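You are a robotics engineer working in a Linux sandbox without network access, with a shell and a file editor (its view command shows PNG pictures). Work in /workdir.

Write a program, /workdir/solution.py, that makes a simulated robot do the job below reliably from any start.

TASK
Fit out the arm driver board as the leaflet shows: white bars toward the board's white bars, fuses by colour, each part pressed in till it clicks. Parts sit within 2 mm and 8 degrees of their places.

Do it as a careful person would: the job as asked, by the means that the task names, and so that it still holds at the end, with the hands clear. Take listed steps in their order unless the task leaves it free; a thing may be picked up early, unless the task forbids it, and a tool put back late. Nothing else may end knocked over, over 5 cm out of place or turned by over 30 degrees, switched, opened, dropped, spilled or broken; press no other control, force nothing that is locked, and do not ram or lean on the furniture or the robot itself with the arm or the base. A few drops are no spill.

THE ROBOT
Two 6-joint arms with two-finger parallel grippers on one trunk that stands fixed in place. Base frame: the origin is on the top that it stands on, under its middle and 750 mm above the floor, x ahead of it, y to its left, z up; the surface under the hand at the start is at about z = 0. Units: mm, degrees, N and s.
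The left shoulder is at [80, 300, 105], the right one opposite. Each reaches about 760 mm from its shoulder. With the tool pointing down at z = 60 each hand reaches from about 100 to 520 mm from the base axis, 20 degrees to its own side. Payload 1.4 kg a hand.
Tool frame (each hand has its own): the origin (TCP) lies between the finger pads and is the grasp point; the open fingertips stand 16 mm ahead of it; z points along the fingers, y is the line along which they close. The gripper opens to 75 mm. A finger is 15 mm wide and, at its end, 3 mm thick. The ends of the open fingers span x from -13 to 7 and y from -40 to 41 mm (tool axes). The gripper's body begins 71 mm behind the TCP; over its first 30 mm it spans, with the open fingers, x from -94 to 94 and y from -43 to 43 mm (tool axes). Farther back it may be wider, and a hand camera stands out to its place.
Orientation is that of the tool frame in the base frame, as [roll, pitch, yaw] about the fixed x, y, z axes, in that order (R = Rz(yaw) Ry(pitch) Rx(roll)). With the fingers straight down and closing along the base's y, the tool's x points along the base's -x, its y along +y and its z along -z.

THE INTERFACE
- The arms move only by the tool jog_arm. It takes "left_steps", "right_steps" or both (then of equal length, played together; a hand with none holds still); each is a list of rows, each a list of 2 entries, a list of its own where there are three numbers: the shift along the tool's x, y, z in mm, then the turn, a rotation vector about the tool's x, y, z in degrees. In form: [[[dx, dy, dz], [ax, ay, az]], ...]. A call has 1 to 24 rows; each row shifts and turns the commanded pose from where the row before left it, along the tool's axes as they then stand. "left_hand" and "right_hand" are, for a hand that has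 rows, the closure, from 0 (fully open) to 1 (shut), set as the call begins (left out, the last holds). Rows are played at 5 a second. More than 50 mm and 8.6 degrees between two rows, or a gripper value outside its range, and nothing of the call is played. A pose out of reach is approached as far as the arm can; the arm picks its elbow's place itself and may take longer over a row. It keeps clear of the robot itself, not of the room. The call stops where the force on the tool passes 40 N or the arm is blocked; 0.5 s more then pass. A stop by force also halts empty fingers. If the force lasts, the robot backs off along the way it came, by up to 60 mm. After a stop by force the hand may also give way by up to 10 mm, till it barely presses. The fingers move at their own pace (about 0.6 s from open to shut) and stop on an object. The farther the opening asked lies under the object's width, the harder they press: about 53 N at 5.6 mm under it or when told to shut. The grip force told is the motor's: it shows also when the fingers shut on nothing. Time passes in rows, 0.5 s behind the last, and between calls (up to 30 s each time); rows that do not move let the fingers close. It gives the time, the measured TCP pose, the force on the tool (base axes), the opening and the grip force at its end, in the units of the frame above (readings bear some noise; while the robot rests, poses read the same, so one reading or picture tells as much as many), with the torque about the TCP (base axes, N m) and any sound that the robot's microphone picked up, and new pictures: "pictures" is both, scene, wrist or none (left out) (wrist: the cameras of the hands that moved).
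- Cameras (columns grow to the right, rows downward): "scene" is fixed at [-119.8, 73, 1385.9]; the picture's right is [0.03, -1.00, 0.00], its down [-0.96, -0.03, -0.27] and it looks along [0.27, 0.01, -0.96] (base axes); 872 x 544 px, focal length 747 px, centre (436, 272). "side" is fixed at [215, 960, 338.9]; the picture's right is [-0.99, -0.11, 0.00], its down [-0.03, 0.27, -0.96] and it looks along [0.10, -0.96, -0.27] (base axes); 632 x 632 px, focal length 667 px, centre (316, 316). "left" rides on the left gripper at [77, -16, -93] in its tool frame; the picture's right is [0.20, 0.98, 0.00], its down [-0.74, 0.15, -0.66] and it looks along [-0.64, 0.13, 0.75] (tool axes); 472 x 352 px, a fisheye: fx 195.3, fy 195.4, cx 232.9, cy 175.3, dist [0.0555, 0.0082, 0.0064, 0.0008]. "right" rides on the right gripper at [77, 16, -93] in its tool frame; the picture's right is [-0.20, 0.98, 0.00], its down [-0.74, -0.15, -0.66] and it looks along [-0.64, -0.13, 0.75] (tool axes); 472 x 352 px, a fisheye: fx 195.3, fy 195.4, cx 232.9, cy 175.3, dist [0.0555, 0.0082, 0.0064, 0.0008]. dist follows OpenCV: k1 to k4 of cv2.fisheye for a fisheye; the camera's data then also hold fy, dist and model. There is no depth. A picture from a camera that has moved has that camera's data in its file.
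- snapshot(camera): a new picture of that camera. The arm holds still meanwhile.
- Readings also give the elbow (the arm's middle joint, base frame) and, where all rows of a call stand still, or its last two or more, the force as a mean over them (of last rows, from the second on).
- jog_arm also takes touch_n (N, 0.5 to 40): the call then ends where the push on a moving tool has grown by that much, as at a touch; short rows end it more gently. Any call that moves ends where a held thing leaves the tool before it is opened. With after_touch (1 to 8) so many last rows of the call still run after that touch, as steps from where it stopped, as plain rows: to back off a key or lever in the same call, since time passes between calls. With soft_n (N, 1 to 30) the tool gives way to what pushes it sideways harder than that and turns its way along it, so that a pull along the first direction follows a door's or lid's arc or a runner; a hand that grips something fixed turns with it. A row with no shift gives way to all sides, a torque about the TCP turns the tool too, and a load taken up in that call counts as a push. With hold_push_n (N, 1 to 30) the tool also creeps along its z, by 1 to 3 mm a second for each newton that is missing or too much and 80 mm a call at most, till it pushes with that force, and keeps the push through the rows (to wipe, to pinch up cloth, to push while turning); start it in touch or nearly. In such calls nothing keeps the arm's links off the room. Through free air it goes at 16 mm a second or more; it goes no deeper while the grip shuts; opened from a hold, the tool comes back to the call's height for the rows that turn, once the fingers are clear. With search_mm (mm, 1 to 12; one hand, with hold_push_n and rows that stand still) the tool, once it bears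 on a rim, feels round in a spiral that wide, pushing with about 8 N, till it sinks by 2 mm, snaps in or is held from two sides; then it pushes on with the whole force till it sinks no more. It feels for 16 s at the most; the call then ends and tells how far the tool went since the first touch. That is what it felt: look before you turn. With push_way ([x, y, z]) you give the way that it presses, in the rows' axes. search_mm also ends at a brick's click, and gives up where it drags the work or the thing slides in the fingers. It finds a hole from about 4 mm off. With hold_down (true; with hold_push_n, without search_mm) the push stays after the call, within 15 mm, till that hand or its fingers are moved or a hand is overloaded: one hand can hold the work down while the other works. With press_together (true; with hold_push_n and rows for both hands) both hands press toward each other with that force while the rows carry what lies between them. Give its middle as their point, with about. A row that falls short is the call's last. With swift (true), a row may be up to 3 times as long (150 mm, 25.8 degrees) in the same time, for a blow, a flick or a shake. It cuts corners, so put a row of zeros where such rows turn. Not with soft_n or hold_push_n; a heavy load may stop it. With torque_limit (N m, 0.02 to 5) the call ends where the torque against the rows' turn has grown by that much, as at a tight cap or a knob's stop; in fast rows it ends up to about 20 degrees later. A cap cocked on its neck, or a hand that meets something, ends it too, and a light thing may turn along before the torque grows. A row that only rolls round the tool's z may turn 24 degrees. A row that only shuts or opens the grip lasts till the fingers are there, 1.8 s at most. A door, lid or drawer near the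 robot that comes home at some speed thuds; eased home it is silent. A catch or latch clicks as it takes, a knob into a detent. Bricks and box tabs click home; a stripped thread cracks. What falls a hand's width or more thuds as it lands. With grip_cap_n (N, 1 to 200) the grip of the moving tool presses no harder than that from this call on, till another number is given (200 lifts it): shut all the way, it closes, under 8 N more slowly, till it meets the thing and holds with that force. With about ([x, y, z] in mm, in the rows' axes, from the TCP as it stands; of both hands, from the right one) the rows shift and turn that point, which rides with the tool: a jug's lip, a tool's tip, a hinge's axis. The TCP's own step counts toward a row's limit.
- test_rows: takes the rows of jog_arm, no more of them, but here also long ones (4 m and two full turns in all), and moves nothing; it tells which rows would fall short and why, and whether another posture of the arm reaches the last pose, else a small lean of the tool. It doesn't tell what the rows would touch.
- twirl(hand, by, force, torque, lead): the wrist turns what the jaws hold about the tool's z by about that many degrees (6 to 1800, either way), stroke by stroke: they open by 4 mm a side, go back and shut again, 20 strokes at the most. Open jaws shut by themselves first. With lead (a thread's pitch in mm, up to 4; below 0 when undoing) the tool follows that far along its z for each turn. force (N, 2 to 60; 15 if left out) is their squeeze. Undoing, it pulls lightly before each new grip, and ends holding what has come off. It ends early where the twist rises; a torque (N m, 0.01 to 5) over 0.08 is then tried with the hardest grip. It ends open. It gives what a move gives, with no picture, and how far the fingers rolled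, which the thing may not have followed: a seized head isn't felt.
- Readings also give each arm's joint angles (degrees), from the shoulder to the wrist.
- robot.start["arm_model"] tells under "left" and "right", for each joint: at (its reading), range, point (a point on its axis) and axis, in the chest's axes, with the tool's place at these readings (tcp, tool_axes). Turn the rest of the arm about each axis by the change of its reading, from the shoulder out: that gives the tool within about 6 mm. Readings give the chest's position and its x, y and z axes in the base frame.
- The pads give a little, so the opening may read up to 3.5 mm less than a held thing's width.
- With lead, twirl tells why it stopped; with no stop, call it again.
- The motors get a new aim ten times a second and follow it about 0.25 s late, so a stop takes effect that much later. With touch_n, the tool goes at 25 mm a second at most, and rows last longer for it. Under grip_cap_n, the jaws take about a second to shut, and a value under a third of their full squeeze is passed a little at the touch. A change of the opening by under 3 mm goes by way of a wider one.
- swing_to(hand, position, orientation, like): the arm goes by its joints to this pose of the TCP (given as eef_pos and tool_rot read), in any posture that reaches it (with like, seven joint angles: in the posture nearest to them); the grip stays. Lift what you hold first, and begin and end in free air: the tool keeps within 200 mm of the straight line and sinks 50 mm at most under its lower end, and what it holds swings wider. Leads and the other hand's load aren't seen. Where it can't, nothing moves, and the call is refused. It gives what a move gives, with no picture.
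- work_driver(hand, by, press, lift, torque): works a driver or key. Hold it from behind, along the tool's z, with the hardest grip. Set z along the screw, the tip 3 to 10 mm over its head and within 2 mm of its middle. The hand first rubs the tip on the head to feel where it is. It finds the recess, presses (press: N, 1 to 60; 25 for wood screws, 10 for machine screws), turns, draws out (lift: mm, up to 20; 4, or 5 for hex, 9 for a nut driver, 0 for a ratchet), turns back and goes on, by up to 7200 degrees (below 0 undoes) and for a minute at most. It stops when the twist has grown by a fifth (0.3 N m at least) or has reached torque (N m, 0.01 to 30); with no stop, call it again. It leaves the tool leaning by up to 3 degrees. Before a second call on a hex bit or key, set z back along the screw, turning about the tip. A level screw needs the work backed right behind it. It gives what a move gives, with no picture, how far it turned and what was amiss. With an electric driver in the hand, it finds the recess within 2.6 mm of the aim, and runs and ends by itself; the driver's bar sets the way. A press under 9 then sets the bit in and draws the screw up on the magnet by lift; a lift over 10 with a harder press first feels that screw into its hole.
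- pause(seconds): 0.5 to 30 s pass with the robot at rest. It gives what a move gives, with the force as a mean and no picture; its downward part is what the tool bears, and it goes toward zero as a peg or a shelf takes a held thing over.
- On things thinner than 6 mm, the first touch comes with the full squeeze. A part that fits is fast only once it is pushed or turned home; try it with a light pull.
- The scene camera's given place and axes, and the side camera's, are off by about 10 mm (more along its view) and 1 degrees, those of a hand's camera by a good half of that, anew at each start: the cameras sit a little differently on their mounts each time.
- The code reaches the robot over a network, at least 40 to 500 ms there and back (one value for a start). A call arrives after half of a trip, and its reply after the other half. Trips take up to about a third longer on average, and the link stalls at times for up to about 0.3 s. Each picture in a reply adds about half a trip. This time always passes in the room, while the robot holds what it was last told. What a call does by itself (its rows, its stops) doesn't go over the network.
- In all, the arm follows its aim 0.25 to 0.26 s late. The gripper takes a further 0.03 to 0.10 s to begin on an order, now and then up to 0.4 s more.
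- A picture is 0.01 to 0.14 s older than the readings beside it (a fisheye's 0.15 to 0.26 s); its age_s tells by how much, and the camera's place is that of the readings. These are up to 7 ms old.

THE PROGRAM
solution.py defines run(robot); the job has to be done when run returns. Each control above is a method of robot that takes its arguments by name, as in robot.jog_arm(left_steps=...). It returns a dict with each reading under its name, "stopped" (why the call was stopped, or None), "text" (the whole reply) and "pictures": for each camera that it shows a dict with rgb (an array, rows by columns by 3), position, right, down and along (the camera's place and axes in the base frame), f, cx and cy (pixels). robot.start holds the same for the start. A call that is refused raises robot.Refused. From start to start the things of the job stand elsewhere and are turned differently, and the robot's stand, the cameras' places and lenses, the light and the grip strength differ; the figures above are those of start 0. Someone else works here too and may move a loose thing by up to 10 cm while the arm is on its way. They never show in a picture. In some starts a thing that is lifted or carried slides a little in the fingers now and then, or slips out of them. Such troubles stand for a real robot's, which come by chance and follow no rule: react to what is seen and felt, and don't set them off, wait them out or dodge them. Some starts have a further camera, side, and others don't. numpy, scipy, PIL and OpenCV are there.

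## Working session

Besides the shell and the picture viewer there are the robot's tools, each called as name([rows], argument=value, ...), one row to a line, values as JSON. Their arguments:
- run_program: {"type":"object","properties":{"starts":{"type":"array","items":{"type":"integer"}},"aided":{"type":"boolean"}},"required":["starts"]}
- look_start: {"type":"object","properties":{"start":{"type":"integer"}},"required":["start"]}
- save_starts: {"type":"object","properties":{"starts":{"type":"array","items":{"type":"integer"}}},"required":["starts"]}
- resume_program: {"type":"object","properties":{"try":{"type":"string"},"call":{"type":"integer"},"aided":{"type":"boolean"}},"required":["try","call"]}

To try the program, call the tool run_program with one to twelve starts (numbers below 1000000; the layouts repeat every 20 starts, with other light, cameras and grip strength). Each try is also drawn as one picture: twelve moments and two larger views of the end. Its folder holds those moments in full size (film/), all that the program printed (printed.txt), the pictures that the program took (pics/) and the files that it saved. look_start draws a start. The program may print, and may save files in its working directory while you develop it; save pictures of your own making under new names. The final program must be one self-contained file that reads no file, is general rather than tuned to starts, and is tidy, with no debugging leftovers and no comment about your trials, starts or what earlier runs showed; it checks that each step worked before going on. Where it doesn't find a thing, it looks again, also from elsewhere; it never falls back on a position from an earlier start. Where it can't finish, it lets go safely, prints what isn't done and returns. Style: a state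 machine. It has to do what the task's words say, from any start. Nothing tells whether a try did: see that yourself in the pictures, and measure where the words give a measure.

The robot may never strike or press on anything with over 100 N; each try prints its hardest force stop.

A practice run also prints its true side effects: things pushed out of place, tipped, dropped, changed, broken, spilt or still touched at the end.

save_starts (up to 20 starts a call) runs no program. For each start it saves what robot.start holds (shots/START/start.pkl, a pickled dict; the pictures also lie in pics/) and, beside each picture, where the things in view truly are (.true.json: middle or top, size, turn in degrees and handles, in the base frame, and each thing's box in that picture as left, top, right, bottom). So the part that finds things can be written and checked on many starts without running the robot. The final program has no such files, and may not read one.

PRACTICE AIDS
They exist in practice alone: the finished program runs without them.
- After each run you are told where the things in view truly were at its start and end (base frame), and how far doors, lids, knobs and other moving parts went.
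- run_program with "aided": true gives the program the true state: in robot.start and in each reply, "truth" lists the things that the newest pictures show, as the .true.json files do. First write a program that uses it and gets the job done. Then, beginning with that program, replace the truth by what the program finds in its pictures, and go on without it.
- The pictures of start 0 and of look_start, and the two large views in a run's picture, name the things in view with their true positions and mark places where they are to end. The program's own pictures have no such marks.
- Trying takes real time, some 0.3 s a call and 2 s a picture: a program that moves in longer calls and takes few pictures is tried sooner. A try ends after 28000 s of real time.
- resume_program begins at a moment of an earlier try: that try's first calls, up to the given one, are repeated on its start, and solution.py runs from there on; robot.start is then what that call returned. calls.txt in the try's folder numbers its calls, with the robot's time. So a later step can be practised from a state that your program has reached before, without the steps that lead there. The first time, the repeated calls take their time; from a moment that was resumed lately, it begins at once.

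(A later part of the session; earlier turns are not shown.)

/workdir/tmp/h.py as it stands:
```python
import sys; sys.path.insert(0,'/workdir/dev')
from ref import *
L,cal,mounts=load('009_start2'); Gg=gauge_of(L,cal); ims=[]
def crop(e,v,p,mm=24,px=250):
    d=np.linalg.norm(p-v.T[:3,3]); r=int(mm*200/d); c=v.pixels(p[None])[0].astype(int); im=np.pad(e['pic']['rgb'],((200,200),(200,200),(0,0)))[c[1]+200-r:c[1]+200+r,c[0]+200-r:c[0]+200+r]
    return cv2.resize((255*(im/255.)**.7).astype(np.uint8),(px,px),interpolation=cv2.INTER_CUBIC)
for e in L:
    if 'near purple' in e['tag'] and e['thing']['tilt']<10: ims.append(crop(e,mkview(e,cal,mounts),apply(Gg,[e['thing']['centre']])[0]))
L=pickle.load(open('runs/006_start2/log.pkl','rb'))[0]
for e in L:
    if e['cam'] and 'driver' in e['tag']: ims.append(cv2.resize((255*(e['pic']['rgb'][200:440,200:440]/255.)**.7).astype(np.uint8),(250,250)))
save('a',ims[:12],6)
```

```bash
cd /workdir && cat dev/h.py && cat dev/ed.py && cat tmp/ins.py && sed -n 1,60p src/c_models.py && cat tmp/p.py && ls tmp runs
```

```text
"""dev harness: logging, state pickles, resume"""
from sol import *
import sol,pickle,time,glob,io,os,traceback,sys
np.set_printoptions(precision=2,suppress=True,linewidth=170)
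D6=lambda T:log6(T)/spread(1,1)
LOG=[None]
def dprint(*a):
    if LOG[0]: print(*a,file=LOG[0],flush=True)
    else: print(*a)
sol.dprint=dprint
KNOWN=('stopped','text','time_s','eef_pos','tool_rot','force','torque','gap','angles','elbow','position','axes','pictures','truth','taken','arm_model','so far')
class Rob:
    def __init__(s,robot,n=0): s.robot=robot; s.start=robot.start; s.Refused=robot.Refused; s.n=n; s.truth=robot.start.get('truth') or []; s.last=robot.start; s.trace=[]
    def __getattr__(s,name):
        def call(**k):
            try: r=getattr(s.robot,name)(**k)
            except s.Refused as e: dprint('   ! refused',name,e); raise
            s.n+=1; s.last=r; s.truth=r.get('truth') or s.truth
            s.trace.append((s.n,name,k,{a:b for a,b in r.items() if a not in('pictures','truth')}))
            for key in r:
                if not key.endswith(KNOWN) and 'allow' not in key: dprint('   !',s.n,key,':',str(r[key])[:200])
            if r.get('stopped'): dprint('   !',s.n,'stopped',r['stopped'])
            return r
        return call
class P(pickle.Pickler):
    def persistent_id(s,o):
        if isinstance(o,Rob): return ('robot',)
        if isinstance(o,Kind): return ('kind',o.name)
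        if isinstance(o,Terrain): return ('none',)
        if isinstance(o,np.ndarray) and o.ndim==3 and o.shape[2]==3 and o.shape[0]>300: return ('none',)
class U(pickle.Unpickler):
    def persistent_load(s,p): return s.rob if p[0]=='robot' else None if p[0]=='none' else KINDS[p[1]]
KL=leaflet_order(); KINDS={k.name:k for k in KL}; sol.leaflet_order=lambda:KL
def load_state(f,rob=None):
    u=U(open(f,'rb')); u.rob=rob; return u.load()
VIEWS=[]
_view=Arm.view
def view(s):
    v=_view(s); r=s.robot
    if isinstance(r,Rob): VIEWS.append(dict(n=r.n,side=s.side,q=s.q,way=s.way,gap=s.gap,T=v.T,tool=v.fingers[1],truth=r.truth,pic={k:x for k,x in s.reply['pictures'][s.side].items() if k!='rgb'})); v.n=r.n
    return v
Arm.view=view
def desc(p):
    if not p: return 'NONE'
    h=lambda x:'%s w%.0f g%.0f c%.1f p%s z%s'%(x.arm.side[0],x.grasp.width,x.gap-x.grasp.width,x.cost,x.grasp.T[:3,3].round(),x.grasp.T[:3,2].round(1))
    return '%.1f %s | %s | %s'%(p.cost,'hand%s'%p.station[:3,3].round() if p.station is not None else 'seat%s'%p.goal[:2,3].round() if p.seat else 'down%s'%p.goal[:2,3].round(),h(p.pick),h(p.put))
FITS=[]
class Dev(Job):
    def dev(s,tag,a,b=None,c=None):
        n=s.rob.n
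        if tag=='plan': dprint('   plan',desc(a))
        elif isinstance(a,Fit):
            m=a.matches[0]; dprint('   %d %s d%s ag %.2f ex %.0f'%(n,tag,D6(inv(b)@a.T),a.agreement,a.explained)+(' | slid d%s ex %.0f'%(D6(inv(a.T)@c.T),c.explained) if c and c.explained>1.04*a.explained else ''))
            I=m.patch.image; im=np.hstack([np.clip(I,0,1)**.8,np.clip(I-m.rest,0,1)**.8])*255; cv2.imwrite('m/%03d_%s.png'%(n,tag),im[...,::-1].astype(np.uint8))
            FITS.append((n,tag,s.kind and s.kind.name,a.T,b))
        elif a is None: dprint('   %d %s NONE'%(n,tag))
        elif b is not None: dprint('   %d %s d%s'%(n,tag,D6(inv(b)@a)))
        else: dprint('   %d %s'%(n,tag),a)
    def setback(s,reason,weight=1):
        dprint('   ** %d %s'%(s.rob.n,reason)); s.setbacks[s.kind]+=weight; s.notes=getattr(s,'notes',[])+['%d %s %s'%(s.rob.n,s.kind and s.kind.name[:4],reason[:28])]
    SAVE=('choose','decide','route','align','review')
    LIMIT=650; T0=time.time(); MINUTES=50; NOTES=30
    def step(s,state):
        name=state.__name__
        dprint('[%d %.0fs cpu %.0f real %.0f] %s %s'%(s.rob.n,s.rob.last['time_s'],time.process_time(),time.time()-s.T0,name,s.kind.name if s.kind else ''))
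        if name in s.SAVE:
            s.state=name; P(open('st/%03d_%s_%.1f.pkl'%(s.rob.n,name,s.rob.last['time_s']),'wb')).dump((s.rob.n,s.rob.last['time_s'],s.__dict__))
        if s.rob.n>s.LIMIT or time.time()-s.T0>60*s.MINUTES or len(getattr(s,'notes',[]))>s.NOTES or os.path.exists('/workdir/STOP') or os.path.exists('STOP'): return None
        nxt=super().step(state)
        if name in('survey','search'):
            for p in s.world.parts: dprint('    ',p.kind.name,p.middle,'%.0f'%p.score)
        return nxt
def main(robot,cls=Dev,state=None):
    rob=Rob(robot); LOG[0]=open('dev.txt','w'); os.makedirs('m',exist_ok=True); os.makedirs('st',exist_ok=True); job=None
    try:
        if robot.start['time_s']>0:
            f=sorted(glob.glob('/workdir/runs/*_start%s/st/*_%.1f.pkl'%(os.getcwd().split('start')[-1],robot.start['time_s'])),key=os.path.getmtime)
            run0=f[0].split('/')[3]; f=[x for x in f if x.split('/')[3]==run0][0]
            job=cls.__new__(cls); n,t,d=load_state(f,rob); job.__dict__=d; rob.n=n; job.notes=[]; dprint('resumed',f); job.survey_terrain()
            if hasattr(job,'resumed'): job.resumed()
            st=getattr(job,state or job.state)
            while st: st=job.step(st)
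        else: job=cls(rob); job.rob=rob; job.run()
    except Exception: traceback.print_exc(file=sys.stdout)
    finally:
        pickle.dump((VIEWS,rob.trace,FITS),open('log.pkl','wb')); N=getattr(job,'notes',[])
        import resource; print(rob.n,'calls, cpu %.0f rss %.0f seats %d;'%(time.process_time(),resource.getrusage(0).ru_maxrss/1e3,sum(x.taken for x in job.world.seats)),len(N),'setbacks:','; '.join(N[:14]))
def run(robot): main(robot)
class Run:
    """a logged run"""
    def __init__(s,name):
        s.dir=min(glob.glob('/workdir/runs/%s*'%name),key=len); s.V,s.trace,s.F=pickle.load(open(s.dir+'/log.pkl','rb')); s.VN={v['n']:v for v in s.V}
        fs=sorted(glob.glob(s.dir+'/pics/*.png'),key=lambda f:int(f.split('/')[-1].split('_')[0])); s.files=dict(zip(sorted(s.VN)[::-1],fs[::-1]))
    def view(s,n):
        v=s.VN[n]; rgb=cv2.imread(s.files[n])[...,::-1]; w=View(dict(v['pic'],rgb=rgb),v['T'])
        w.side,w.q,w.way,w.gap,w.sure,w.n=v['side'],v['q'],v['way'],v['gap'],True,n; w.fingers=(Model(finger_solids(v['gap'])),v['tool'])
        return w.hide(palm_model(v['gap']),v['tool'],3)
    def state(s,n,name=''):
        fs=[f for f in glob.glob(s.dir+'/st/*%s*.pkl'%name) if int(f.split('/')[-1].split('_')[0])<=n]
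        f=max(fs,key=lambda f:int(f.split('/')[-1].split('_')[0])); job=Dev.__new__(Dev); job.__dict__=load_state(f,type('R',(),dict(n=n))())[2]; return job
def sub(f,a,b,cnt=1):
    f='/workdir/'+f; s=open(f).read(); assert a in s,(f,a); open(f,'w').write(s.replace(a,b) if cnt==0 else s.replace(a,b,cnt))
def between(f,a,b,new):
    f='/workdir/'+f; s=open(f).read(); i=s.index(a); j=s.index(b,i) if b else len(s); open(f,'w').write(s[:i]+new+s[j:])
import sys,re
for f in sys.argv[1:]:
    L=open(f+'/dev.txt').read().split('\n'); cur=None; print(f)
    for l in L:
        m=re.match(r'\[(\d+) .*\] (\w+) (.*)',l)
        if m:
            if cur and m[2]!='press': print(cur); cur=None
            if m[2]=='align': cur='%4s %-4s'%(m[1],m[3][:4]); tr=0
        if cur is None: continue
        v=lambda k=3:' '.join('%4.1f'%float(x) for x in re.findall(r'-?[\d.]+',l[l.index('['):l.index(']')])[:k])
        if 'trim' in l: tr+=1
        if ' low ' in l: cur+=' t%d low %s'%(tr-1,v())
        if 'snap' in l: cur+=' SNAP'
        if 'watch NONE' in l: cur+=' noW'
        if ' push ' in l and ' 0 N' not in l: cur+=' p%s '%l.split()[2]+v()
        elif ' offset ' in l and ' push ' not in l: cur+=' see '+v(5 if 'low' not in cur else 3)+' |'

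# -------------------------------------------------------------------- models

PAINT = dict(plate=(130, 130, 140), pcb=(15, 100, 60), white=(220, 210, 200), socket=(35, 42, 62), slot=(8, 10, 14),
             red=(175, 28, 28), blue=(30, 90, 175), yellow=(205, 170, 25), green=(48, 142, 62), shade=(50, 55, 45),
             text=(120, 160, 140), steel=(175, 180, 195), brass=(90, 70, 32), purple=(78, 33, 112),
             alu=(130, 128, 148), black=(20, 18, 24), orange=(220, 122, 35), glass=(12, 14, 20), navy=(31, 68, 130),
             finger=(25, 24, 24), pink=(210, 140, 150), tray=(200, 195, 200), slate=(30, 40, 59),
             paper=(190, 170, 145), table=(160, 162, 155), shadow=(100, 100, 100))
PCB_TOP, TRAY_FLOOR = 14.6, 4.0
DRIVER_X, RELAY_X, FUSE_X, PLUG_X = (-66, -22, 22, 66), (43, 78), (-72, -42, -12), (26.1, 66.1)


def board_solids():
    """The bare board: x along its long side, y toward the row of drivers."""
    solids = [block("plate", 0, 0, 200, 150, 1.6, 7.1), block("pcb", 0, 0, 186, 136.4, PCB_TOP - 1.6, PCB_TOP)]

    def stand(material, x, y, length, width, top):
        solids.append(block(material, x, y, length, width, PCB_TOP, top))

    def paint(material, x, y, length, width, z=PCB_TOP):
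        solids.append(block(material, x, y, length, width, z, z + 0.1))

    for x, lettering in zip(DRIVER_X, (18, 14, 23, 21)):
        stand("socket:driver", x, 41.24, 26.7, 32, 23.0)
        paint("white", x, 20.8, 25.3, 3.5)
        paint("text", x, 61.9, lettering, 4.5)
        for side in (-1, 1):
            paint("slot", x + side * 10.55, 41.24, 2.9, 28.7, 23.0)
    stand("socket", -56, -5.6, 51.7, 23.7, 23.0)
    paint("white", -86.3, -5.6, 3.5, 22.5)
    stand("socket", 3, -5.6, 24.6, 27.8, 23.0)
    paint("white", 3, -24.2, 23.4, 3.5)
    for side in (-1, 1):
        paint("slot", -56, -5.6 + side * 9.05, 48.2, 2.9, 23.0)
        paint("slot", 3, -5.6 + side * 11.1, 21.1, 2.9, 23.0)
    for x in RELAY_X:
        stand("socket", x, -5.6, 23.6, 16.8, 25.4)
        paint("white", x - 16.1, -5.6, 3.5, 14.7)
        paint("text", x, 7.3, 9, 4.5)
        paint("slot", x - 6.7, -5.6, 3.1, 8, 25.4)
        paint("slot", x + 5.4, -5.6, 8.9, 3.1, 25.4)
    for x in PLUG_X:
        paint("white", x, -58.2, 22.3, 3.5)
        paint("shade", x, -47.6, 20, 8.5)
        for side in (-1, 1):
            stand("green", x + side * 11, -47.6, 1.9, 11.8, 24.9)
            stand("green", x, -47.6 + side * 5.08, 20, 1.63, 24.9)
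    for x, colour in zip(FUSE_X, ("red", "blue", "yellow")):
        stand(colour, x, -47.6, 22.1, 9.1, 24.9)
        paint("text", x, -38.8, 14, 4.5)
        for side in (-1, 1):
            paint("shade:" + colour, x + side * 4.6, -47.6, 7.2, 2.7, 24.9)
    for x, y in [*itertools.product((-88, 88), (-62.9, 62.9)), (0, 18.3)]:
        solids.append(disc("steel", x, y, 1.9, PCB_TOP, 16.3))
    return solids


def moved(T, solids):
    return [(material, apply(T, corners)) for material, corners in solids]
import sys; sys.path.insert(0,'/workdir/dev')
from h import *
import json
def desc(p):
    if p is None: return 'NONE'
    h=lambda x:'%s w%.0f g%.0f c%.1f'%(x.arm.side[0],x.grasp.width,x.gap-x.grasp.width,x.cost)
    return '%.1f %s | %s | %s'%(p.cost,'hand%s'%p.station[:3,3].round() if p.station is not None else 'seat' if p.seat else 'down%s'%p.goal[:2,3].round(),h(p.pick),h(p.put))
def truth(s):
    T={}
    for f in glob.glob(f'/workdir/shots/{s}/pics/*.true.json'):
        d=json.load(open(f)); d=d if isinstance(d,list) else d.get('things',d)
        for t in d: T[(t['name'],tuple(t.get('centre',())))]=t
    return [t for t in T.values() if 'yaw' in t]
def scene(s):
    class FR: start=pickle.load(open(f'/workdir/shots/{s}/start.pkl','rb'))
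    cal=Calibration({k:given_mount(FR.start,k) for k in SIDES}); W=World(cal); P={}; mv=Mover(FR,cal); W.leaflet=None; tt=truth(s)
    for t in tt:
        T=flat_pose(*t['centre'][:2],t['yaw']*DEG)
        if 'board' in t['name'] and 'leaf' not in t['name']: P['board']=T; W.leaflet=flat_pose(520,T[1,3],-90*DEG)
        elif 'tray' in t['name']: P['modules tray' if 'modules' in t['name'] else 'fuse tray']=T
    for n,d in (('modules tray',275),('fuse tray',-275)): P.setdefault(n,flat_pose(360,P['board'][1,3]+d,-90*DEG))
    cal.place=P.get; ter=W.terrain()
    for t in tt:
        k=[k for k in W.kinds if k.name in t['name'].replace('terminal ','') and 'tray' not in t['name'] and 'board' not in t['name']]
        if not k: continue
        k=k[0]; R=rot(2,t['yaw']*DEG)@rot(0,t['tilt']*DEG) if not(k.name=='driver' and 60<t['tilt']<150) else rot(2,t['yaw']*DEG)@rot(1,t['tilt']*DEG)
        T=pose(R,t['centre']-R@k.centre); T=shift(z=-ter.height(apply(T,k.corners)).min())@T; W.parts.append(Part(k,T,1,True))
    return W,mv
if __name__=='__main__':
  for s in map(int,sys.argv[1:]):
    W,mv=scene(s); pl=Planner(mv,W); out=[]; t00=time.time()
    for seat in W.seats:
        p=[p for p in W.parts if p.kind is seat.kind][0]; mv.terrain=W.terrain(p)
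        t0=time.time(); picks=pl.picks(p.kind.grasps,p.T); P=pl.plan(p.kind,p.T,picks,[seat])
        out.append('N' if P is None else ('H' if P.station is not None else 'S' if P.seat else 'D')+'%.0f'%P.cost)
        if P is None or P.cost>7.5: print('  ',s,seat.kind.name[:6],p.middle[:2].round(),'%.0f'%(np.arccos(p.T[2,2])/DEG),len(picks),desc(P),'%.1fs'%(time.time()-t0),flush=True)
        W.parts.remove(p); seat.taken=True; W.model_board()
    print(s,' '.join(out),'%.0fs'%(time.time()-t00),flush=True)
runs:
002_start2
003_start16
004_start0
005_start2
006_start2
007_start17
007_start2
007_start5
008_start2
009_start2
010_start10
010_start13
010_start17
010_start19
010_start3
010_start5
011_start2
012_start2
013_start2
014_start2
015_start2
016_start2
017_start2
018_start2
019_start2
020_start2
021_start1
021_start12
021_start4
021_start6
021_start8

tmp:
B1.pkl
DRV.pkl
F1.pkl
P_display.pkl
P_driver.pkl
P_fuse.pkl
P_processor.pkl
P_relay.pkl
P_terminal.pkl
TF.pkl
TM.pkl
W_009_start2.pkl
W_010_start17.pkl
W_010_start19.pkl
W_010_start5.pkl
a.png
a1.py
a2.py
a3.py
a4.py
a5.py
b.png
bres.pkl
c1.py
cl.py
crops.py
crops2.py
e1.py
e2.py
e30.py
f.py
f2.py
g.py
g2.py
g3.py
g4.py
g5.py
groups.pkl
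h.py
ins.py
it.pkl
it_display.pkl
it_driver.pkl
it_fuse.pkl
it_processor.pkl
it_relay.pkl
it_terminal.pkl
items.pkl
k.py
k1.py
k2.py
k3.py
kin.py
kin2.py
kin3.py
kinD.pkl
l.py
l2.py
lag.py
o0
o1
p.py
p2.py
pa.txt
pb.txt
r1.py
r2.py
s.png
s1.png
s_display.png
s_driver.png
s_fuse.png
s_processor.png
s_relay.png
s_terminal.png
sc0.png
sc12.png
sc16.png
sc4.png
sc8.png
sh.py
show.py
t.py
t1.py
w1.py
```

```bash
cd /workdir && python3 tmp/ins.py runs/021_start8 runs/021_start12 | cut -c1-190; grep -h '^\[' runs/021_start8/dev.txt | awk '{n=substr($1,2); if(p!="") c[p]+=n-l; k[p]++; p=$7; l=n} END{for(x in c) print x,c[x],k[x]}'; sed -n 60,166p src/c_models.py
```

```text
runs/021_start8
  95 proc see -0.0 -0.7 13.3  1.1 -0.5 |
 123 proc see -0.7 -0.5 10.6 -0.4  1.2 | t4 low -0.0  0.1  4.7 SNAP p18 -1.8 -2.2 -2.6
 177 disp see -1.6  1.4 11.9  1.1  0.5 | t0 low -1.3 -1.2  4.0 p18  0.2 -0.7  2.0 see -1.9 -0.7  4.7 |
 185 disp see  1.0  1.2  8.1  0.9 -0.1 | t4 low -0.4 -1.5  4.8 SNAP p18  1.2  0.2 -2.8
 213 driv see  1.0 -0.5 12.2 -2.8  0.4 | t3 low  0.1  1.1  5.7 p18  0.5  1.3 -1.1 SNAP see -0.4 -0.2  0.9 | p29 -0.7 -0.1 -1.6
 241 driv see  0.4  1.4 11.5 -1.0 -1.0 | t1 low  0.2 -1.5  3.6 SNAP p18 -1.9 -0.5 -3.8
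 277 driv see -1.7  1.0 14.8 -1.8 -0.2 | t4 low -0.2  0.6  5.5 SNAP p18  0.6  0.9 -1.4
 300 driv see  0.3 -0.2 11.3 -1.6 -1.1 | t7 low -0.8 -0.0  2.4 SNAP p18 -1.1 -1.5 -4.6
 350 red  noW see  2.0  0.0 13.9  0.5 -1.0 | t3 low -2.1 -1.5  5.8 p18 -2.4 -3.7  3.8 noW see -2.4 -1.0  5.3 |
 361 red  noW see  2.6 -0.6 10.3  0.7 -0.7 | t7 low -1.0 -1.8  5.5 p18 -1.2 -3.4  3.1 noW see -1.5 -1.6  5.7 |
 376 red  noW see  0.9 -2.0  7.6  0.6 -0.7 |
 379 red  noW see  0.2 -1.2 13.7  0.6 -0.2 | t5 low -1.0 -1.2  5.4 p18 -1.1 -3.2  3.4 noW see -1.6 -1.4  6.0 |
 392 red  noW see  2.2  2.4 10.3  1.1 -0.2 | t2 low -0.1  0.1  6.2 SNAP p18 -0.5 -1.5 -2.8
 430 blue see  1.3  0.4 16.4  1.3 -2.6 | t0 low -0.6 -0.9  5.2 SNAP p18 -1.2 -2.0 -2.8
 479 yell see -2.2  1.4 12.1 -0.6  0.5 | t3 low  0.0 -0.9  5.5 SNAP p18  1.0 -2.3 -1.0
 503 plug see -1.9  1.9 15.5  1.4  0.6 | t1 low  0.2 -0.8  6.7 SNAP p18  0.8  0.0 -0.7
 540 plug see -2.8  2.2 17.2  0.7  2.5 | t1 low  1.9 -1.9  6.1 SNAP
 556 plug see  1.2  0.1 17.3  2.5  1.3 | t2 low  0.9 -0.9  5.9 SNAP p18 -1.5 -0.8 -2.6
 593 rela see -0.2 -0.1 13.7  0.6 -1.3 | t4 low -0.1 -0.8  8.4 SNAP p18 -3.1 -4.3 -4.9
 618 rela see  2.5  1.6 16.7  1.4 -4.1 |
 621 rela see  0.5  0.6 18.9  2.2  5.4 |
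 624 rela
 629 rela see -2.4  1.3 16.7  1.6 -1.2 | t1 low  1.9 -1.2  7.6 p18  0.2 -3.0  3.3
 637 rela
runs/021_start12
  37 disp see  0.7  0.4 12.1  1.1 -0.2 | t3 low  0.1 -1.3  1.8 SNAP p18 -1.7 -1.0 -5.1
  60 proc see  1.8  1.3 12.4  0.5 -0.1 | t4 low -0.7  0.5  5.2 p18  1.8  0.9  2.5 noW see -0.8  1.0  5.3 |
  72 proc see  1.0  3.5 10.3  0.3  0.4 | t2 low -0.4 -0.2  5.2 p18  2.4  0.0  2.1 noW see -0.8 -0.8  5.0 |
  82 proc see  2.8  2.1  8.1  1.5 -0.1 | t4 low  0.1  0.4  5.8 p18  2.8  0.3  2.5 noW see  0.5  0.6  5.3 |
  94 proc see -0.7  1.5  8.0  1.3  0.9 |
  97 proc see  0.3 -0.3 10.3  1.0  0.5 | t1 low -1.1  0.6  5.2 p18  0.7 -0.7  2.5 noW see -1.0  0.8  5.4 |
 106 proc see -0.2 -0.9  7.7  1.0 -0.1 |
 109 proc see -2.1 -0.4 13.1  0.3  0.8 | t1 low -0.7 -0.5  6.1 p18  1.0 -1.3  3.5 noW see -0.4  0.3  5.3 |
 118 proc noW see  1.8  0.0  7.9  0.8 -0.7 |
 121 proc see -2.4 -2.0 11.5  0.2  1.7 | t2 low  1.4 -0.7  6.2 SNAP p18  3.9 -1.7 -2.5
 143 driv see  1.6  0.2 10.3 -4.1 -0.5 |
 146 driv see -1.0  3.3 10.0  0.7 -0.7 | t2 low  0.8 -1.4  4.4 p18 -1.1 -0.8  2.9 SNAP see  1.6  1.0  3.6 |
 156 driv see -0.3  0.2  1.0 -2.2  1.0 |
 159 driv see  1.5  4.1 15.7  3.2 -1.7 |
 162 driv see  2.2  0.5 14.7 -0.8 -1.0 | t2 low  1.9  3.1  4.3 p18  1.3  2.1  2.6 see  1.8  4.1  4.7 |
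 172 driv see -0.5 -0.0 10.3  1.9  0.2 | t1 low  0.5 -0.9  3.8 p18 -1.3 -0.9  2.2 see  1.8 -0.8  4.6 |
 181 driv see -2.0  0.3 10.1  2.7 -0.1 | t1 low -0.7  0.9  6.4 SNAP p18 -2.1 -0.2 -1.8
 204 driv see -0.2  0.7 13.3 -0.2 -0.8 | t2 low -0.7 -0.8  4.6 p18 -3.1 -0.6  1.5 see  0.3 -0.4  4.0 |
 214 driv see -1.9  1.9 10.5  2.2  0.1 | t2 low  2.1  0.9  5.8 p18  0.8  1.1  3.6 see  2.8  1.1  5.2 |
 224 driv see -0.8  0.7 11.5  1.9  0.6 | t4 low  1.7  0.5  5.6 p18  0.5  0.5  3.7 see  3.0  1.1  5.3 |
 236 driv see  0.8 -0.4 10.8  1.3 -0.3 | t5 low -0.1 -0.9  5.2 p18 -0.1 -1.9  3.0 see -0.3 -2.1  4.3 |
 249 driv see  1.1  2.5  8.8  2.5 -0.4 | t4 low  0.9  1.1  4.7 p18 -0.8  1.0  2.5 see  2.2  1.3  5.1 |
 261 driv see -0.8 -1.2 11.9  1.8  0.4 | t5 low -0.3 -2.0  4.6 p18 -0.9 -2.5  2.8 see -0.4 -3.1  4.5 |
 274 driv see -0.5  2.7  9.6  1.7  0.0 | t4 low -0.3  0.1  6.8 SNAP p18 -1.6 -0.4 -2.9
 315 driv see  1.0  0.4 12.2 -0.8  1.5 | t2 low  0.6 -2.4  4.2 p18  2.5 -1.6  2.2 see  0.0 -2.0  3.8 |
 325 driv see  1.2  2.2  8.9  1.1  0.3 | t2 low  0.6 -0.5  4.9 SNAP p18  2.3  0.8 -2.1
 365 driv see -1.9 -1.3 10.6 -2.4  1.2 | t3 low -0.7  1.6  4.7 SNAP p18 -0.3 -1.0 -1.9
 452 red  see -0.7 -1.4 13.5 -0.0 -1.2 | t2 low  0.9  0.1  6.9 SNAP p18 -2.1 -0.5 -1.2
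 511 blue see -2.6 -1.6 15.3 -1.5  1.1 | t5 low  1.0  0.3  6.0 SNAP p18 -0.2  1.0 -1.8
 552 yell see  2.5  2.0 11.8  0.9 -1.7 | t3 low  0.0 -0.1  7.3 SNAP p18 -3.1 -1.6 -0.1
 574 plug see  1.7  2.0 14.6  1.3  0.5 | t2 low -0.9 -0.2  6.5 SNAP p18  1.9  2.5 -2.1
 597 plug see -0.1  0.9 15.4 -0.7  1.8 | t1 low -0.4 -1.1  6.9 SNAP p18  2.1 -0.0 -0.5
 634 rela see  2.1  0.4 15.5  0.3 -0.8 | t2 low  0.1 -0.6  7.9 SNAP p18 -0.6 -1.4 -2.1
align 136 25
insert 27 18
locate 70 20
survey 80 3
press 52 18
post_watcher 24 18
choose 0 17
retry 0 8
pick 132 18
decide 0 18
start 2 1
release 36 12
set_down 22 4
recover 7 3
route 0 26
hand_over 53 4
search 10 2
    return [(material, apply(T, corners)) for material, corners in solids]


def mark(material, x, y, z):
    return box(material, x, y, (z, z + 0.1))


def pin_rows(apart, length, turned=False):
    """A module's two headers.  As in all parts, z = 0 is at the tips of the pins."""
    solids = [block(material, 0, side * apart / 2, *size) for side in (-1, 1)
              for material, size in (("black", (length, 3.6, 7, 11.9)), ("brass:rough", (length - 2.9, 1.2, 0, 7)))]
    return moved(flat_pose(0, 0, turned * np.pi / 2), solids)


def driver_solids():
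    return pin_rows(21.2, 29, True) + [
        block("purple", 0, 0, 25.9, 33, 11.9, 13.5), block("alu:rough", 0, 3.8, 16.8, 16, 13.5, 28),
        mark("white", (-12.3, 12.3), (-16.2, -10.8), 13.5), disc("steel", -5.9, -7.7, 1.9, 13.5, 15)]


def processor_solids():
    return pin_rows(18.2, 49.5) + [
        block("slate", 0, 0, 55, 23.5, 11.9, 13.5), block("steel", 8.1, 0, 23.7, 15.9, 13.5, 16.2),
        block("steel:plug", -23, 0, 8.4, 8.4, 13.5, 16.1), mark("white", (-15.7, -10.3), (-11.15, 11.15), 13.5)]


def display_solids():
    return pin_rows(22.4, 21.2) + [
        block("navy", 0, 0, 33.8, 32.8, 11.9, 13.5), block("glass", 0, 3.3, 32, 22.1, 13.5, 15.5),
        mark("white", (-15.3, 15.3), (-15.8, -10.3), 13.5)]


def relay_solids():
    return [block("orange", 0, 0, 22.5, 15.5, 9, 33.6), mark("white", (-10.9, -5.5), (-7.3, 7.3), 33.6),
            block("brass", -6.7, 0, 1.2, 6.3, 0, 9), block("brass", 5.4, 0, 7, 1.2, 0, 9)]


def plug_solids():
    solids = [block("green", 0, 0, 21.5, 13.5, 8.4, 23), block("green:tongue", 0, 0, 17.6, 6.9, 0, 8.4),
              mark("white", (-10.2, 10.2), (-6.4, -2), 23)]
    for x in (-7.5, -2.5, 2.5, 7.5):
        solids += [disc("steel", x, 2.8, 1.8, 23, 23.2), block("black", x, -6.75, 3.2, 0.2, 11, 15.6)]
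    return solids


def fuse_solids(colour):
    return [block(colour, 0, 0, 18.4, 4, 6.6, 16.8), block(colour + ":cap", 0, 0, 19.2, 5.1, 16.8, 18.8),
            mark(colour + ":rough", (-4, 4), (-2.1, 2.1), 18.8), *(block("steel", x, 0, 5.6, 0.9, 0, 6.6) for x in (-4.6, 4.6))]


def holder(x, y, length, width, top, slots, turned=False):
    """A block in a tray; slots are (x, y, length, width)."""
    solids = [block("pink", 0, 0, length, width, TRAY_FLOOR, top)] + [block("shade", *s, top, top + 0.1) for s in slots]
    return moved(flat_pose(x, y, turned * np.pi / 2), solids)


def modules_tray_solids():
    solids = holder(-26.03, 75.36, 27, 29.9, 11.9, [(0, y, 21.1, 2.3) for y in (-11.1, 11.1)])
    solids += holder(65.8, 74.47, 53.9, 26.1, 11.9, [(0, y, 48.2, 2.3) for y in (-9.05, 9.05)])
    for x, y in itertools.product((-17.98, 66.29), (-89.32, -9.39)):
        solids += holder(x, y, 29.2, 33.8, 11.9, [(x, 0, 2.3, 28.7) for x in (-10.55, 10.55)], x > 0 and y < -50)
    return solids


def fuse_tray_solids():
    solids = []
    for x in (-71.8, 8):
        solids += holder(x, 71.86, 25.4, 19, 14.5, [(-6.7, 0, 2.6, 7.5), (5.4, 0, 8.4, 2.6)], x > 0)
        solids.append(block("shade:well", x, -5.85, 19.6, 8.2, TRAY_FLOOR, TRAY_FLOOR + 0.1))
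        for side in (-1, 1):
            solids += holder(x + side * 11.4, -5.85, 3.2, 13.6, 13.6, []) + holder(x, side * 5.45 - 5.85, 19.6, 2.7, 13.6, [])
    for x in (-76.7, -12.28, 52.14):
        solids += holder(x, -82.16, 23.7, 11, 13.6, [(x, 0, 6.8, 2.2) for x in (-4.6, 4.6)])
    return solids


TRAY_BOTTOM = block("tray", 0, 0, 274.7, 291.7, 0, TRAY_FLOOR)
TRAY_RIM = [block("tray:rim", side * x, side * y, length, width, 0, 9.5) for side in (-1, 1)
            for x, y, length, width in ((138.67, 0, 2.7, 285), (0, 147.2, 268, 2.7))]
TRAY_CARD = block("paper", 0, 147.7, 91.6, 2, TRAY_FLOOR, 40.5)


# The leaflet's green pictures, x along its lower edge and y up its slope, and the slices that cover its stand.
LEAFLET_PICTURES = ((-152, 196, 80, 45), (-52, 196, 80, 45), (48, 193, 80, 48), (157, 200, 84, 76),
                    (-155, 65, 94, 85), (-58, 55, 90, 80), (49, 74, 80, 46), (150, 69, 90, 67))
LEAFLET_SLOPE = pose(rot(0, 60 * DEG))
LEAFLET_SLICES = [box("paper", (-218, 218), (y - 8, 200), (0, min(1.73 * y + 14, 270)))[1] for y in range(0, 156, 6)]

# Sections of a finger: z, the two ends in x, the inner face, the outer face at the low and at the high x.
TIP = 15.0
FINGER = ((13.8, -6.0, 5.85, 0, 2, 2.75), (-7.2, -24.4, 5.4, 0.3, 5, 6.5), (-24, -40.5, 5.9, 1.8, 8, 11.7),
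          (-39, -57.8, 5.6, 2.5, 13, 18.6), (-55, -88, 7.7, 2.7, 17, 22.1))


def finger_solids(gap):
    return [(f"finger:{side}{k}",
             np.array([(x, side * (gap / 2 + y), z) for z, low, high, inner, thin, thick in FINGER[k:k + 2]
                       for x, y in ((low, inner), (high, inner), (high, thick), (low, thin))]))
            for side in (-1, 1) for k in range(len(FINGER) - 1)]


def palm_model(gap):
    """What else of the gripper shows in its own camera."""
    roots = [box("finger", (-88, 9), (side * gap / 2, side * (gap / 2 + 23)), (-72, -54)) for side in (-1, 1)]
    return Model(roots + [box("finger", (-94, 13), (y, y + 31), (-85, -67)) for y in (-62, -31, 0, 31)])
```

```bash
cd /workdir && grep -l "search_mm" runs/*/calls.txt dev/*.py 2>/dev/null; grep -c "search_mm" runs/*/calls.txt | grep -v ':0'; ls dev; for f in $(grep -l "search_mm" runs/*/calls.txt); do d=$(dirname $f); echo $d; grep -i -h "search\|felt\|feel" $d/printed.txt $d/dev.txt 2>/dev/null | cut -c1-220 | head -8; done
```

```text
dev/x2.py
__pycache__
aid.py
aid2.py
base.py
boardm.py
e1.py
e2.py
e3.py
e4.py
ed.py
fingerm.py
h.py
off.py
ref.py
refine.py
sol.py
vis.py
viz.py
x1.py
x2.py
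x3.py
x4.py
```

```bash
cd /workdir && cat dev/x2.py | head -70; head -3 runs/013_start2/calls.txt | cut -c1-300; for d in runs/01[1-8]_start2; do echo == $d; grep -i "since the first touch\|search\|sank\|spiral" $d/printed.txt $d/dev.txt 2>/dev/null | cut -c1-260 | head -6; done
```

```text
from h import *
class X(Dev):
    def rel(s,B=None):
        arm=s.holder; E=inv(s.B@s.plan.goal)@arm.T@s.held; return D6(E)
    def log(s,tag):
        arm=s.holder; r=arm.reply; C=arm.tool(arm.command)
        print('  %d %s rel%s F%s'%(s.rob.n,tag,s.rel(),np.array(r[arm.side+'_force'])))
    def look(s,view):
        d=s.dev; s.dev=lambda *a:0; s.see_held(view,(.3,.2,.3),(.5,1,.5)); s.B=s.see_board(view); s.log('look'); s.dev=d
    def insert(s):
        arm=s.holder; s.B=s.world.place(s.world.board); at=lambda h:s.B@s.plan.goal@shift(z=h)@inv(s.held)
        print(arm.side,'held',D6(inv(s.plan.put.grasp.T)),D6(s.held))
        s.look(s.mover.travel(arm,arm.joints(at(45))[0],still=2,pictures='wrist'))
        s.look(arm.slide(at(22),step=8,still=2,pictures='wrist'))
        way=(arm.T[:3,:3].T@-s.B[:3,2]).tolist(); T=lambda x,y,h:s.B@s.plan.goal@shift(x,y,h)@inv(s.held)
        for x,y in ((3.,0),(0,3.),(2,-2)):
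            arm.slide(T(x,y,22),step=8); s.look(arm.slide(T(x,y,10),step=4,still=2,pictures='wrist'))
            arm.stay(12,hold_push_n=14,push_way=way); s.log('push'); s.look(arm.stay(1,pictures='wrist'))
            if 'heard' in arm.reply: break
            if y<0: break
            arm.command=arm.q; arm.resync()
        arm.stay(3,hold_push_n=18,push_way=way,search_mm=4); s.log('search')
        s.look(arm.stay(1,pictures='wrist')); print([t for t in s.rob.truth if 'driver' in str(t)][:3])
        arm.stay(3,gap=24); s.log('open'); arm.resync(); arm.slide(UP@arm.T); arm.stay(1,pictures='both')
def run(robot): main(robot,X,('011_start2',39,'insert'))
1 1.0 s swing_to
2 2.0 s swing_to
3 4.7 s jog_arm
== runs/011_start2
== runs/012_start2
== runs/013_start2
== runs/014_start2
runs/014_start2/printed.txt:   ! 56 the right tool went since the first touch : [-0.2, -0.6, -0.1]
runs/014_start2/printed.txt:  56 search rel[ 0.35 -3.68  6.88 -2.32  3.23  0.04] cmd-act[ 1.71 -2.76 -8.63] F[-2.6 -2.3  7.6] M[ 0.02  0.09 -0.03] gap 15.7
== runs/015_start2
== runs/016_start2
== runs/017_start2
== runs/018_start2
```

```bash
cd /workdir && cut -c1-200 runs/014_start2/printed.txt | head -50; cut -c1-200 runs/015_start2/printed.txt | head -40; ls runs/014_start2 runs/015_start2
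```

```text
resumed 39 173.2 173.2
[39 173s cpu 1] insert driver
right held [   2.3    -0.     32.    127.28 -127.28   -0.  ] [   0.32    0.14   32.95 -124.8   125.85   -5.74]
  40 look rel[-5.69  6.57 43.21  2.9   0.93 -1.01] cmd-act[ 0.91  0.   -1.15] F[-7.8 -4.8 -3.2] M[ 0.01 -0.08 -0.09] gap 16.1
  41 look rel[-1.1  -2.15 21.57 -0.52 -0.27  0.65] cmd-act[  1.16  -3.24 -10.88] F[0.1 1.3 2. ] M[-0.1  -0.01 -0.04] gap 16.1
  43 look rel[ 3.38 -2.72  8.62 -0.99 -0.57  0.1 ] cmd-act[ 2.96 -1.98  4.98] F[6.6 5.3 2.4] M[-0.12 -0.01 -0.05] gap 15.7
  44 push rel[ 2.73 -4.39  6.45 -0.34  1.85 -0.13] cmd-act[ 5.08 -1.6   7.11] F[ 3.2  1.9 14. ] M[-0.01 -0.19 -0.06] gap 15.7
  45 look rel[ 3.62 -2.91  7.61 -0.85  1.99 -0.54] cmd-act[ 4.98 -1.6   7.11] F[ 4.1  0.8 13.7] M[ 0.01 -0.15 -0.08] gap 15.7
  48 look rel[ 0.01  1.98  8.42 -0.04 -0.19 -0.11] cmd-act[ -2.06   2.5  -13.73] F[ 1.7 -0.4  3. ] M[0.01 0.07 0.03] gap 15.7
   ! 49 heard : snap
  49 push rel[-0.06  0.1   1.49  0.17  0.29 -0.15] cmd-act[-0.03  2.41 -6.81] F[ 5.5  1.4 15.2] M[-0.23 -0.13  0.02] gap 15.7
  50 look rel[-0.09  0.37  2.2   0.2   0.58 -0.09] cmd-act[-0.02  2.41 -6.83] F[ 5.2  1.3 14.9] M[-0.19 -0.14  0.04] gap 15.7
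   ! 52 heard : pop
  53 look rel[ 1.95 -2.85  8.19 -0.32 -0.1   0.53] cmd-act[  0.99  -2.17 -10.96] F[0.5 1.3 2.9] M[-0.08  0.01 -0.04] gap 15.7
  54 push rel[-0.22 -3.53  6.04 -0.58  1.76  0.39] cmd-act[ 1.36 -3.36 -8.78] F[ 4.7  2.6 12.9] M[-0.18  0.12  0.04] gap 15.7
  55 look rel[ 0.42 -2.91  6.91 -1.18  1.82  0.25] cmd-act[ 1.46 -3.45 -8.77] F[ 5.2  2.3 13. ] M[-0.16  0.13  0.  ] gap 15.7
   ! 56 the right tool went since the first touch : [-0.2, -0.6, -0.1]
  56 search rel[ 0.35 -3.68  6.88 -2.32  3.23  0.04] cmd-act[ 1.71 -2.76 -8.63] F[-2.6 -2.3  7.6] M[ 0.02  0.09 -0.03] gap 15.7
  57 look rel[ 0.26 -3.81  6.92 -2.54  3.26 -0.2 ] cmd-act[ 1.71 -2.75 -8.53] F[-2.6 -2.8  7.6] M[ 0.01  0.11 -0.01] gap 15.7
[{'name': 'arm driver board', 'centre': [313.0, -55.0, 13.0], 'size': [200.0, 150.0, 26.0], 'yaw': -100.0, 'tilt': 0, 'foot_top_z': [0.0, 26.0]}, {'name': 'purple driver module', 'centre': [337.0, 58.
  58 open rel[-0.3  -1.42 -0.14 -2.36  2.76 -0.16] cmd-act[-0.69 -3.16 -1.48] F[ 1.6 -0.4  7.4] M[ 0.11  0.07 -0.03] gap 24.5
resumed 39 173.2 173.2
[39 173s cpu 1] insert driver
dir 1.0 0.7 2 lag [0.213 1.503 0.634 1.172 0.969 0.857] [-0.282 -1.16  -1.724 -0.646 -0.487 -0.548]
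   err [ 0.006  0.197  0.145 -1.56  -0.001 -0.132]
   err [-0.043  0.017 -0.259 -1.202 -0.038  0.148]
   err [-0.069  0.098  0.086 -1.009  0.252  0.104]
   err [ 0.057 -0.229  0.688 -1.328  0.127 -0.093]
dir -1.0 0.7 2 lag [-0.282 -1.16  -1.724 -0.646 -0.487 -0.548] [0.213 1.503 0.634 1.172 0.969 0.857]
   err [ 0.314  0.644 -1.016 -1.189 -0.23  -0.066]
   err [-0.042 -0.357  0.103 -1.127  0.042  0.052]
   err [ 0.09   0.201  0.221 -0.902  0.202 -0.029]
   err [-0.101 -0.115  0.144 -1.167 -0.034  0.044]
dir 1.0 0.35 1 lag [0.213 1.503 0.634 1.172 0.969 0.857] [-0.282 -1.16  -1.724 -0.646 -0.487 -0.548]
   err [ 0.319 -0.07   0.597 -1.248 -0.056 -0.11 ]
   err [ 0.132  0.265 -0.037 -0.982  0.276  0.027]
   err [ 0.078  0.347 -0.034 -0.92  -0.093  0.07 ]
   err [-0.247  0.121 -0.097 -1.224  0.159  0.287]
dir 1.0 1.2 4 lag [0.213 1.503 0.634 1.172 0.969 0.857] [-0.282 -1.16  -1.724 -0.646 -0.487 -0.548]
   err [-0.09   0.114  0.219 -1.54   0.259  0.166]
   err [ 0.119 -0.203  0.441 -1.49  -0.076 -0.2  ]
   err [-0.079  0.431 -0.393 -0.994  0.1    0.204]
   err [ 0.11   0.678 -0.736 -0.877 -0.083 -0.152]
step [ 0.031  0.058 -0.076  0.022 -0.005  0.069]
step [ 0.125 -0.058  0.122 -0.065  0.002 -0.025]
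step [ 0.07  -0.056  0.686 -0.136 -0.05  -0.036]
step [0.04  0.026 0.005 0.039 0.342 0.169]
step [ 0.01   0.07  -0.093  0.091  0.073 -0.003]
step [ 0.002 -0.083  0.161 -0.145  0.061  0.093]
step [ 0.054  0.195 -0.068  0.153  0.012 -0.032]
step [ 0.068  0.042 -0.049  0.009 -0.003  0.032]
runs/014_start2:
calls.txt
film
film.png
log.pkl
pics
printed.txt
solution.py
state_039_insert.pkl

runs/015_start2:
calls.txt
film
film.png
log.pkl
pics
printed.txt
solution.py
state_039_insert.pkl
```

```bash
cd /workdir && tail -qn1 runs/021_*/printed.txt | cut -c1-400; grep -h "slipped\|left the\|fell" runs/021_*/dev.txt runs/019*/dev.txt | head; grep -h " grip " runs/021_*/dev.txt | awk '{print $4,$6}' | sort -k2,2n -k1,1n | awk '{a[$2]=a[$2]" "$1} END{for(k in a) print k,a[k]}'; grep -h -A15 "survey" runs/021_start12/dev.txt | head -40 | cut -c1-100; grep -h "   ! " runs/021_*/dev.txt | grep -v heard | cut -c1-200 | sed 's/ ! [0-9]* / /' | sort | uniq -c | sort -rn | head -20
```

```text
101 calls, cpu 77 rss 412 seats 1; 31 setbacks: 85 proc it did not click; 95 proc press: out of reach; 101 proc align: out of reach; 101 proc recover: it found no way the; 101 proc recover: it found no way the; 101 proc recover: it found no way the; 101 proc recover: it found no way the; 101 proc recover: it found no way the; 101 proc recover: it found no way the; 101 proc recover: it found no way
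654 calls, cpu 310 rss 516 seats 12; 28 setbacks: 71 proc it did not click; 81 proc it did not click; 93 proc it did not click; 96 proc it is held otherwise than th; 105 proc it did not click; 108 proc it is held otherwise than th; 117 proc it did not click; 120 proc it is held otherwise than th; 145 driv it is held otherwise than th; 155 driv it did not click; 158 driv it is held otherwise than t
511 calls, cpu 250 rss 573 seats 7; 31 setbacks: 18 None the board or a tray was not ; 70 disp post_watcher: stopped in row; 78 disp post_watcher: out of reach; 100 disp it did not click; 117 proc it is not where it was; 147 proc press: out of reach; 154 proc it is held otherwise than th; 156 proc align: out of reach; 161 proc post_watcher: out of reach; 178 proc it did not click; 181 proc it is h
271 calls, cpu 173 rss 500 seats 6; 31 setbacks: 49 disp it did not click; 52 disp it is held otherwise than th; 55 disp it is held otherwise than th; 85 proc post_watcher: out of reach; 89 proc insert: out of reach; 99 proc align: out of reach; 104 proc post_watcher: out of reach; 181 driv it did not click; 252 driv it did not click; 271 red  no way to its seat as it is ; 271 red  let_go: no plac
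651 calls, cpu 345 rss 543 seats 12; 18 setbacks: 37 disp the fingers stopped at 0.0 m; 42 disp it is not where it was; 46 disp none is in sight; 78 disp it is not where it was; 103 proc align: out of reach; 135 disp none is in sight; 184 disp it did not click; 360 red  it did not click; 375 red  it did not click; 378 red  it is held otherwise than th; 391 red  it did not click; 545 plug press: ou
   ! 898 stopped in row 9 (left hand) : the held thing left the tool; the commanded pose is now the measured one
   ! 898 stopped stopped in row 9 (left hand): the held thing left the tool; the commanded pose is now the measured one
   ** 898 press: stopped in row 9 (left hand): the held thing left the tool; the commanded pose is now the measured one
   ** 900 it slipped out of the fingers
16.8,  15.9 15.9 15.9 16.0 16.0 16.0 16.0 16.0 16.0 16.0 16.0 16.1 16.1 16.2 16.3
32.8,  31.9 31.9
18.4,  0.0 0.0 17.1 17.1 17.1 17.1 17.1 17.1 17.3 17.9 18.0 18.4
13.5,  12.9 13.0
55.0,  54.7
16.0,  16.0 16.2
33.8,  0.0 32.7 32.8 32.9 33.0
21.5,  20.9 20.9 21.1
22.5,  21.9 22.0 22.0
18.8,  18.2
15.5,  14.8 14.8 15.2
23.5,  22.7 22.7 22.7 22.8 22.8 22.8
33.0,  31.9 31.9 32.0
4.5,  0.0 4.2 4.3 4.3 4.4 4.4 4.4 4.5 4.5
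[2 2s cpu 2 real 2] survey 
     relay [ 388.43 -197.58   16.65] 191
     relay [ 445.33 -323.49   18.04] 179
     plug [440.07 -39.55  12.53] 90
     plug [ 306.01 -390.18   19.59] 19
     yellow fuse [ 235.8  -174.7     4.85] 102
     blue fuse [439.34  12.49  17.43] 47
     blue fuse [ 237.35 -287.2     6.27] 46
     red fuse [ 224.21 -221.64    4.48] 139
     driver [477.36 199.2   17.27] 87
     driver [163.54 203.97  13.93] 81
     driver [291.53 368.02  15.12] 77
     driver [256.49 107.14  16.22] 17
     processor [456.21  27.58  12.98] 284
     display [408.8  269.51  12.13] 170
[26 104s cpu 49 real 193] choose 
    442    stops so far : 1
     28    ! refused swing_to it found no way there; nothing moved
      1    the right upper arm leant on something, up to 5 N : 
      1    the right forearm leant on something, up to 4 N : 
      1    the left forearm leant on something, up to 6 N : 
      1    the left forearm leant on something, up to 20 N : 
      1    stopped stopped in row 11 (right hand): the arm was blocked (upper arm on the other arm); the commanded pose is now the measured one
      1    stopped in row 11 (right hand) : the arm was blocked (upper arm on the other arm); the commanded pose is now the measured one
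      1    right hand out of reach, approached as far as the arm can : row 8 (row 8: the arm would meet the other arm; short by 16.0 mm and 7.0 degrees)
      1    right hand out of reach, approached as far as the arm can : row 7 (row 7: the arm would meet the other arm; short by 3.0 mm and 0.0 degrees)
      1    right hand out of reach, approached as far as the arm can : row 5 (row 5: the arm would meet the other arm; short by 17.0 mm and 4.0 degrees)
      1    right hand out of reach, approached as far as the arm can : row 4 (row 4: the arm would meet the robot's body; short by 5.0 mm and 1.0 degrees)
      1    right hand out of reach, approached as far as the arm can : row 24 (row 24: the arm would meet the other arm; short by 22.0 mm and 2.0 degrees)
      1    right hand out of reach, approached as far as the arm can : row 21 (row 21: the arm would meet the other arm; short by 5.0 mm and 1.0 degrees)
      1    right hand out of reach, approached as far as the arm can : row 1 (row 1: the arm would meet the other arm; short by 7.0 mm and 1.0 degrees)
      1    right hand out of reach, approached as far as the arm can : row 1 (row 1: the arm would meet the other arm; short by 4.0 mm and 1.0 degrees)
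      1    left hand out of reach, approached as far as the arm can : row 5 (row 5: the arm would meet the other arm; short by 27.0 mm and 4.0 degrees)
      1    left hand out of reach, approached as far as the arm can : row 4 (row 4: the arm would meet the other arm; short by 3.0 mm and 0.0 degrees)
      1    left hand out of reach, approached as far as the arm can : row 2 (row 2: the arm would meet the other arm; short by 9.0 mm and 1.0 degrees)
      1    left hand out of reach, approached as far as the arm can : row 2 (row 2: the arm would meet the other arm; short by 5.0 mm and 1.0 degrees)
```

```bash
cd /workdir && grep -n -B4 -A2 "leant" runs/021_*/dev.txt | cut -c1-170 | sed 's/runs.021_//'; cat tmp/a1.py
```

```text
start4/dev.txt-47-[66 267s cpu 66 real 384] insert display
start4/dev.txt-48-   68 board d[ 0.51 -0.09 -0.12 -0.04 -0.21 -0.11] ag 0.76 ex 4632
start4/dev.txt-49-   68 held d[ 0.06 -0.12  0.32  0.18 -0.81  0.17] ag 0.69 ex 345 | slid d[-0.5   0.2   0.48  0.34  0.48  0.11] ex 361
start4/dev.txt-50-[68 274s cpu 67 real 397] post_watcher display
start4/dev.txt:51:   ! 70 the left forearm leant on something, up to 20 N : 
start4/dev.txt-52-   ! 70 stops so far : 1
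start4/dev.txt-53-   ! 70 stopped in row 11 (right hand) : the arm was blocked (upper arm on the other arm); the commanded pose is now the measured one
start4/dev.txt-54-   ! 70 stopped stopped in row 11 (right hand): the arm was blocked (upper arm on the other arm); the commanded pose is now the measured one
start4/dev.txt-55-   ** 70 post_watcher: stopped in row 11 (right hand): the arm was blocked (upper arm on the other arm); the commanded pose is now the measured
start4/dev.txt-56-[70 286s cpu 69 real 414] recover display
start4/dev.txt:57:   ! 71 the right upper arm leant on something, up to 5 N : 
start4/dev.txt-58-   ! 71 stops so far : 1
start4/dev.txt-59-   ! 72 stops so far : 1
--
start4/dev.txt-68-   76 held d[-0.08  0.05  0.15  0.04 -0.02  0.16] ag 0.69 ex 333 | slid d[-0.52  0.25  0.55  0.3   0.34  0.2 ] ex 356
start4/dev.txt-69-[76 300s cpu 70 real 440] post_watcher display
start4/dev.txt-70-   ! 77 stops so far : 1
start4/dev.txt-71-   ! 78 left hand out of reach, approached as far as the arm can : row 5 (row 5: the arm would meet the other arm; short by 27.0 mm and 4.0 deg
start4/dev.txt:72:   ! 78 the left forearm leant on something, up to 6 N : 
start4/dev.txt-73-   ! 78 stops so far : 1
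start4/dev.txt-74-   ** 78 post_watcher: out of reach
--
start4/dev.txt-289-   ! 161 stops so far : 1
start4/dev.txt-290-   ** 161 post_watcher: out of reach
start4/dev.txt-291-[161 517s cpu 105 real 781] recover processor
start4/dev.txt-292-   ! 162 stops so far : 1
start4/dev.txt:293:   ! 163 the right forearm leant on something, up to 4 N : 
start4/dev.txt-294-   ! 163 stops so far : 1
start4/dev.txt-295-   ! 164 stops so far : 1
import sys; sys.path.insert(0,'dev')
from h import *
for s in sys.argv[1:]:
    R=Run(s); ok=[]
    for n,name,k,r in R.trace:
        q={x:inverse(x,read_pose(r,x))[0] for x in SIDES}; b={x:arm_balls(x,q[x],r[x+'_finger_gap']) for x in SIDES}
        d=np.linalg.norm(b['left'][:,None]-b['right'],axis=-1)-BALL_RADII[:,None]-BALL_RADII
        i,j=np.unravel_index(d.argmin(),d.shape); own=min(room_between(b[x],b[x],SHOULDER_BALLS,HAND_BALLS) for x in SIDES)
        if 'out of reach' in r['text'] or r.get('stopped'): print(s,n,[x[0] for x in k if 'steps' in x],'room %.0f'%d.min(),i,j,'own %.0f'%own,'F%.0f'%max(np.linalg.norm(r[x+'_force']) for x in SIDES))
        else: ok.append((d.min(),own,room_between(b['left'],b['right'],ARM_BALLS),room_between(b['right'],b['left'],ARM_BALLS)))
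    ok=np.array(ok); print('  fine: own',np.unique(ok[:,1].round())[:6],'arm balls',np.unique(ok[:,2:].min(1).round())[:12])
```

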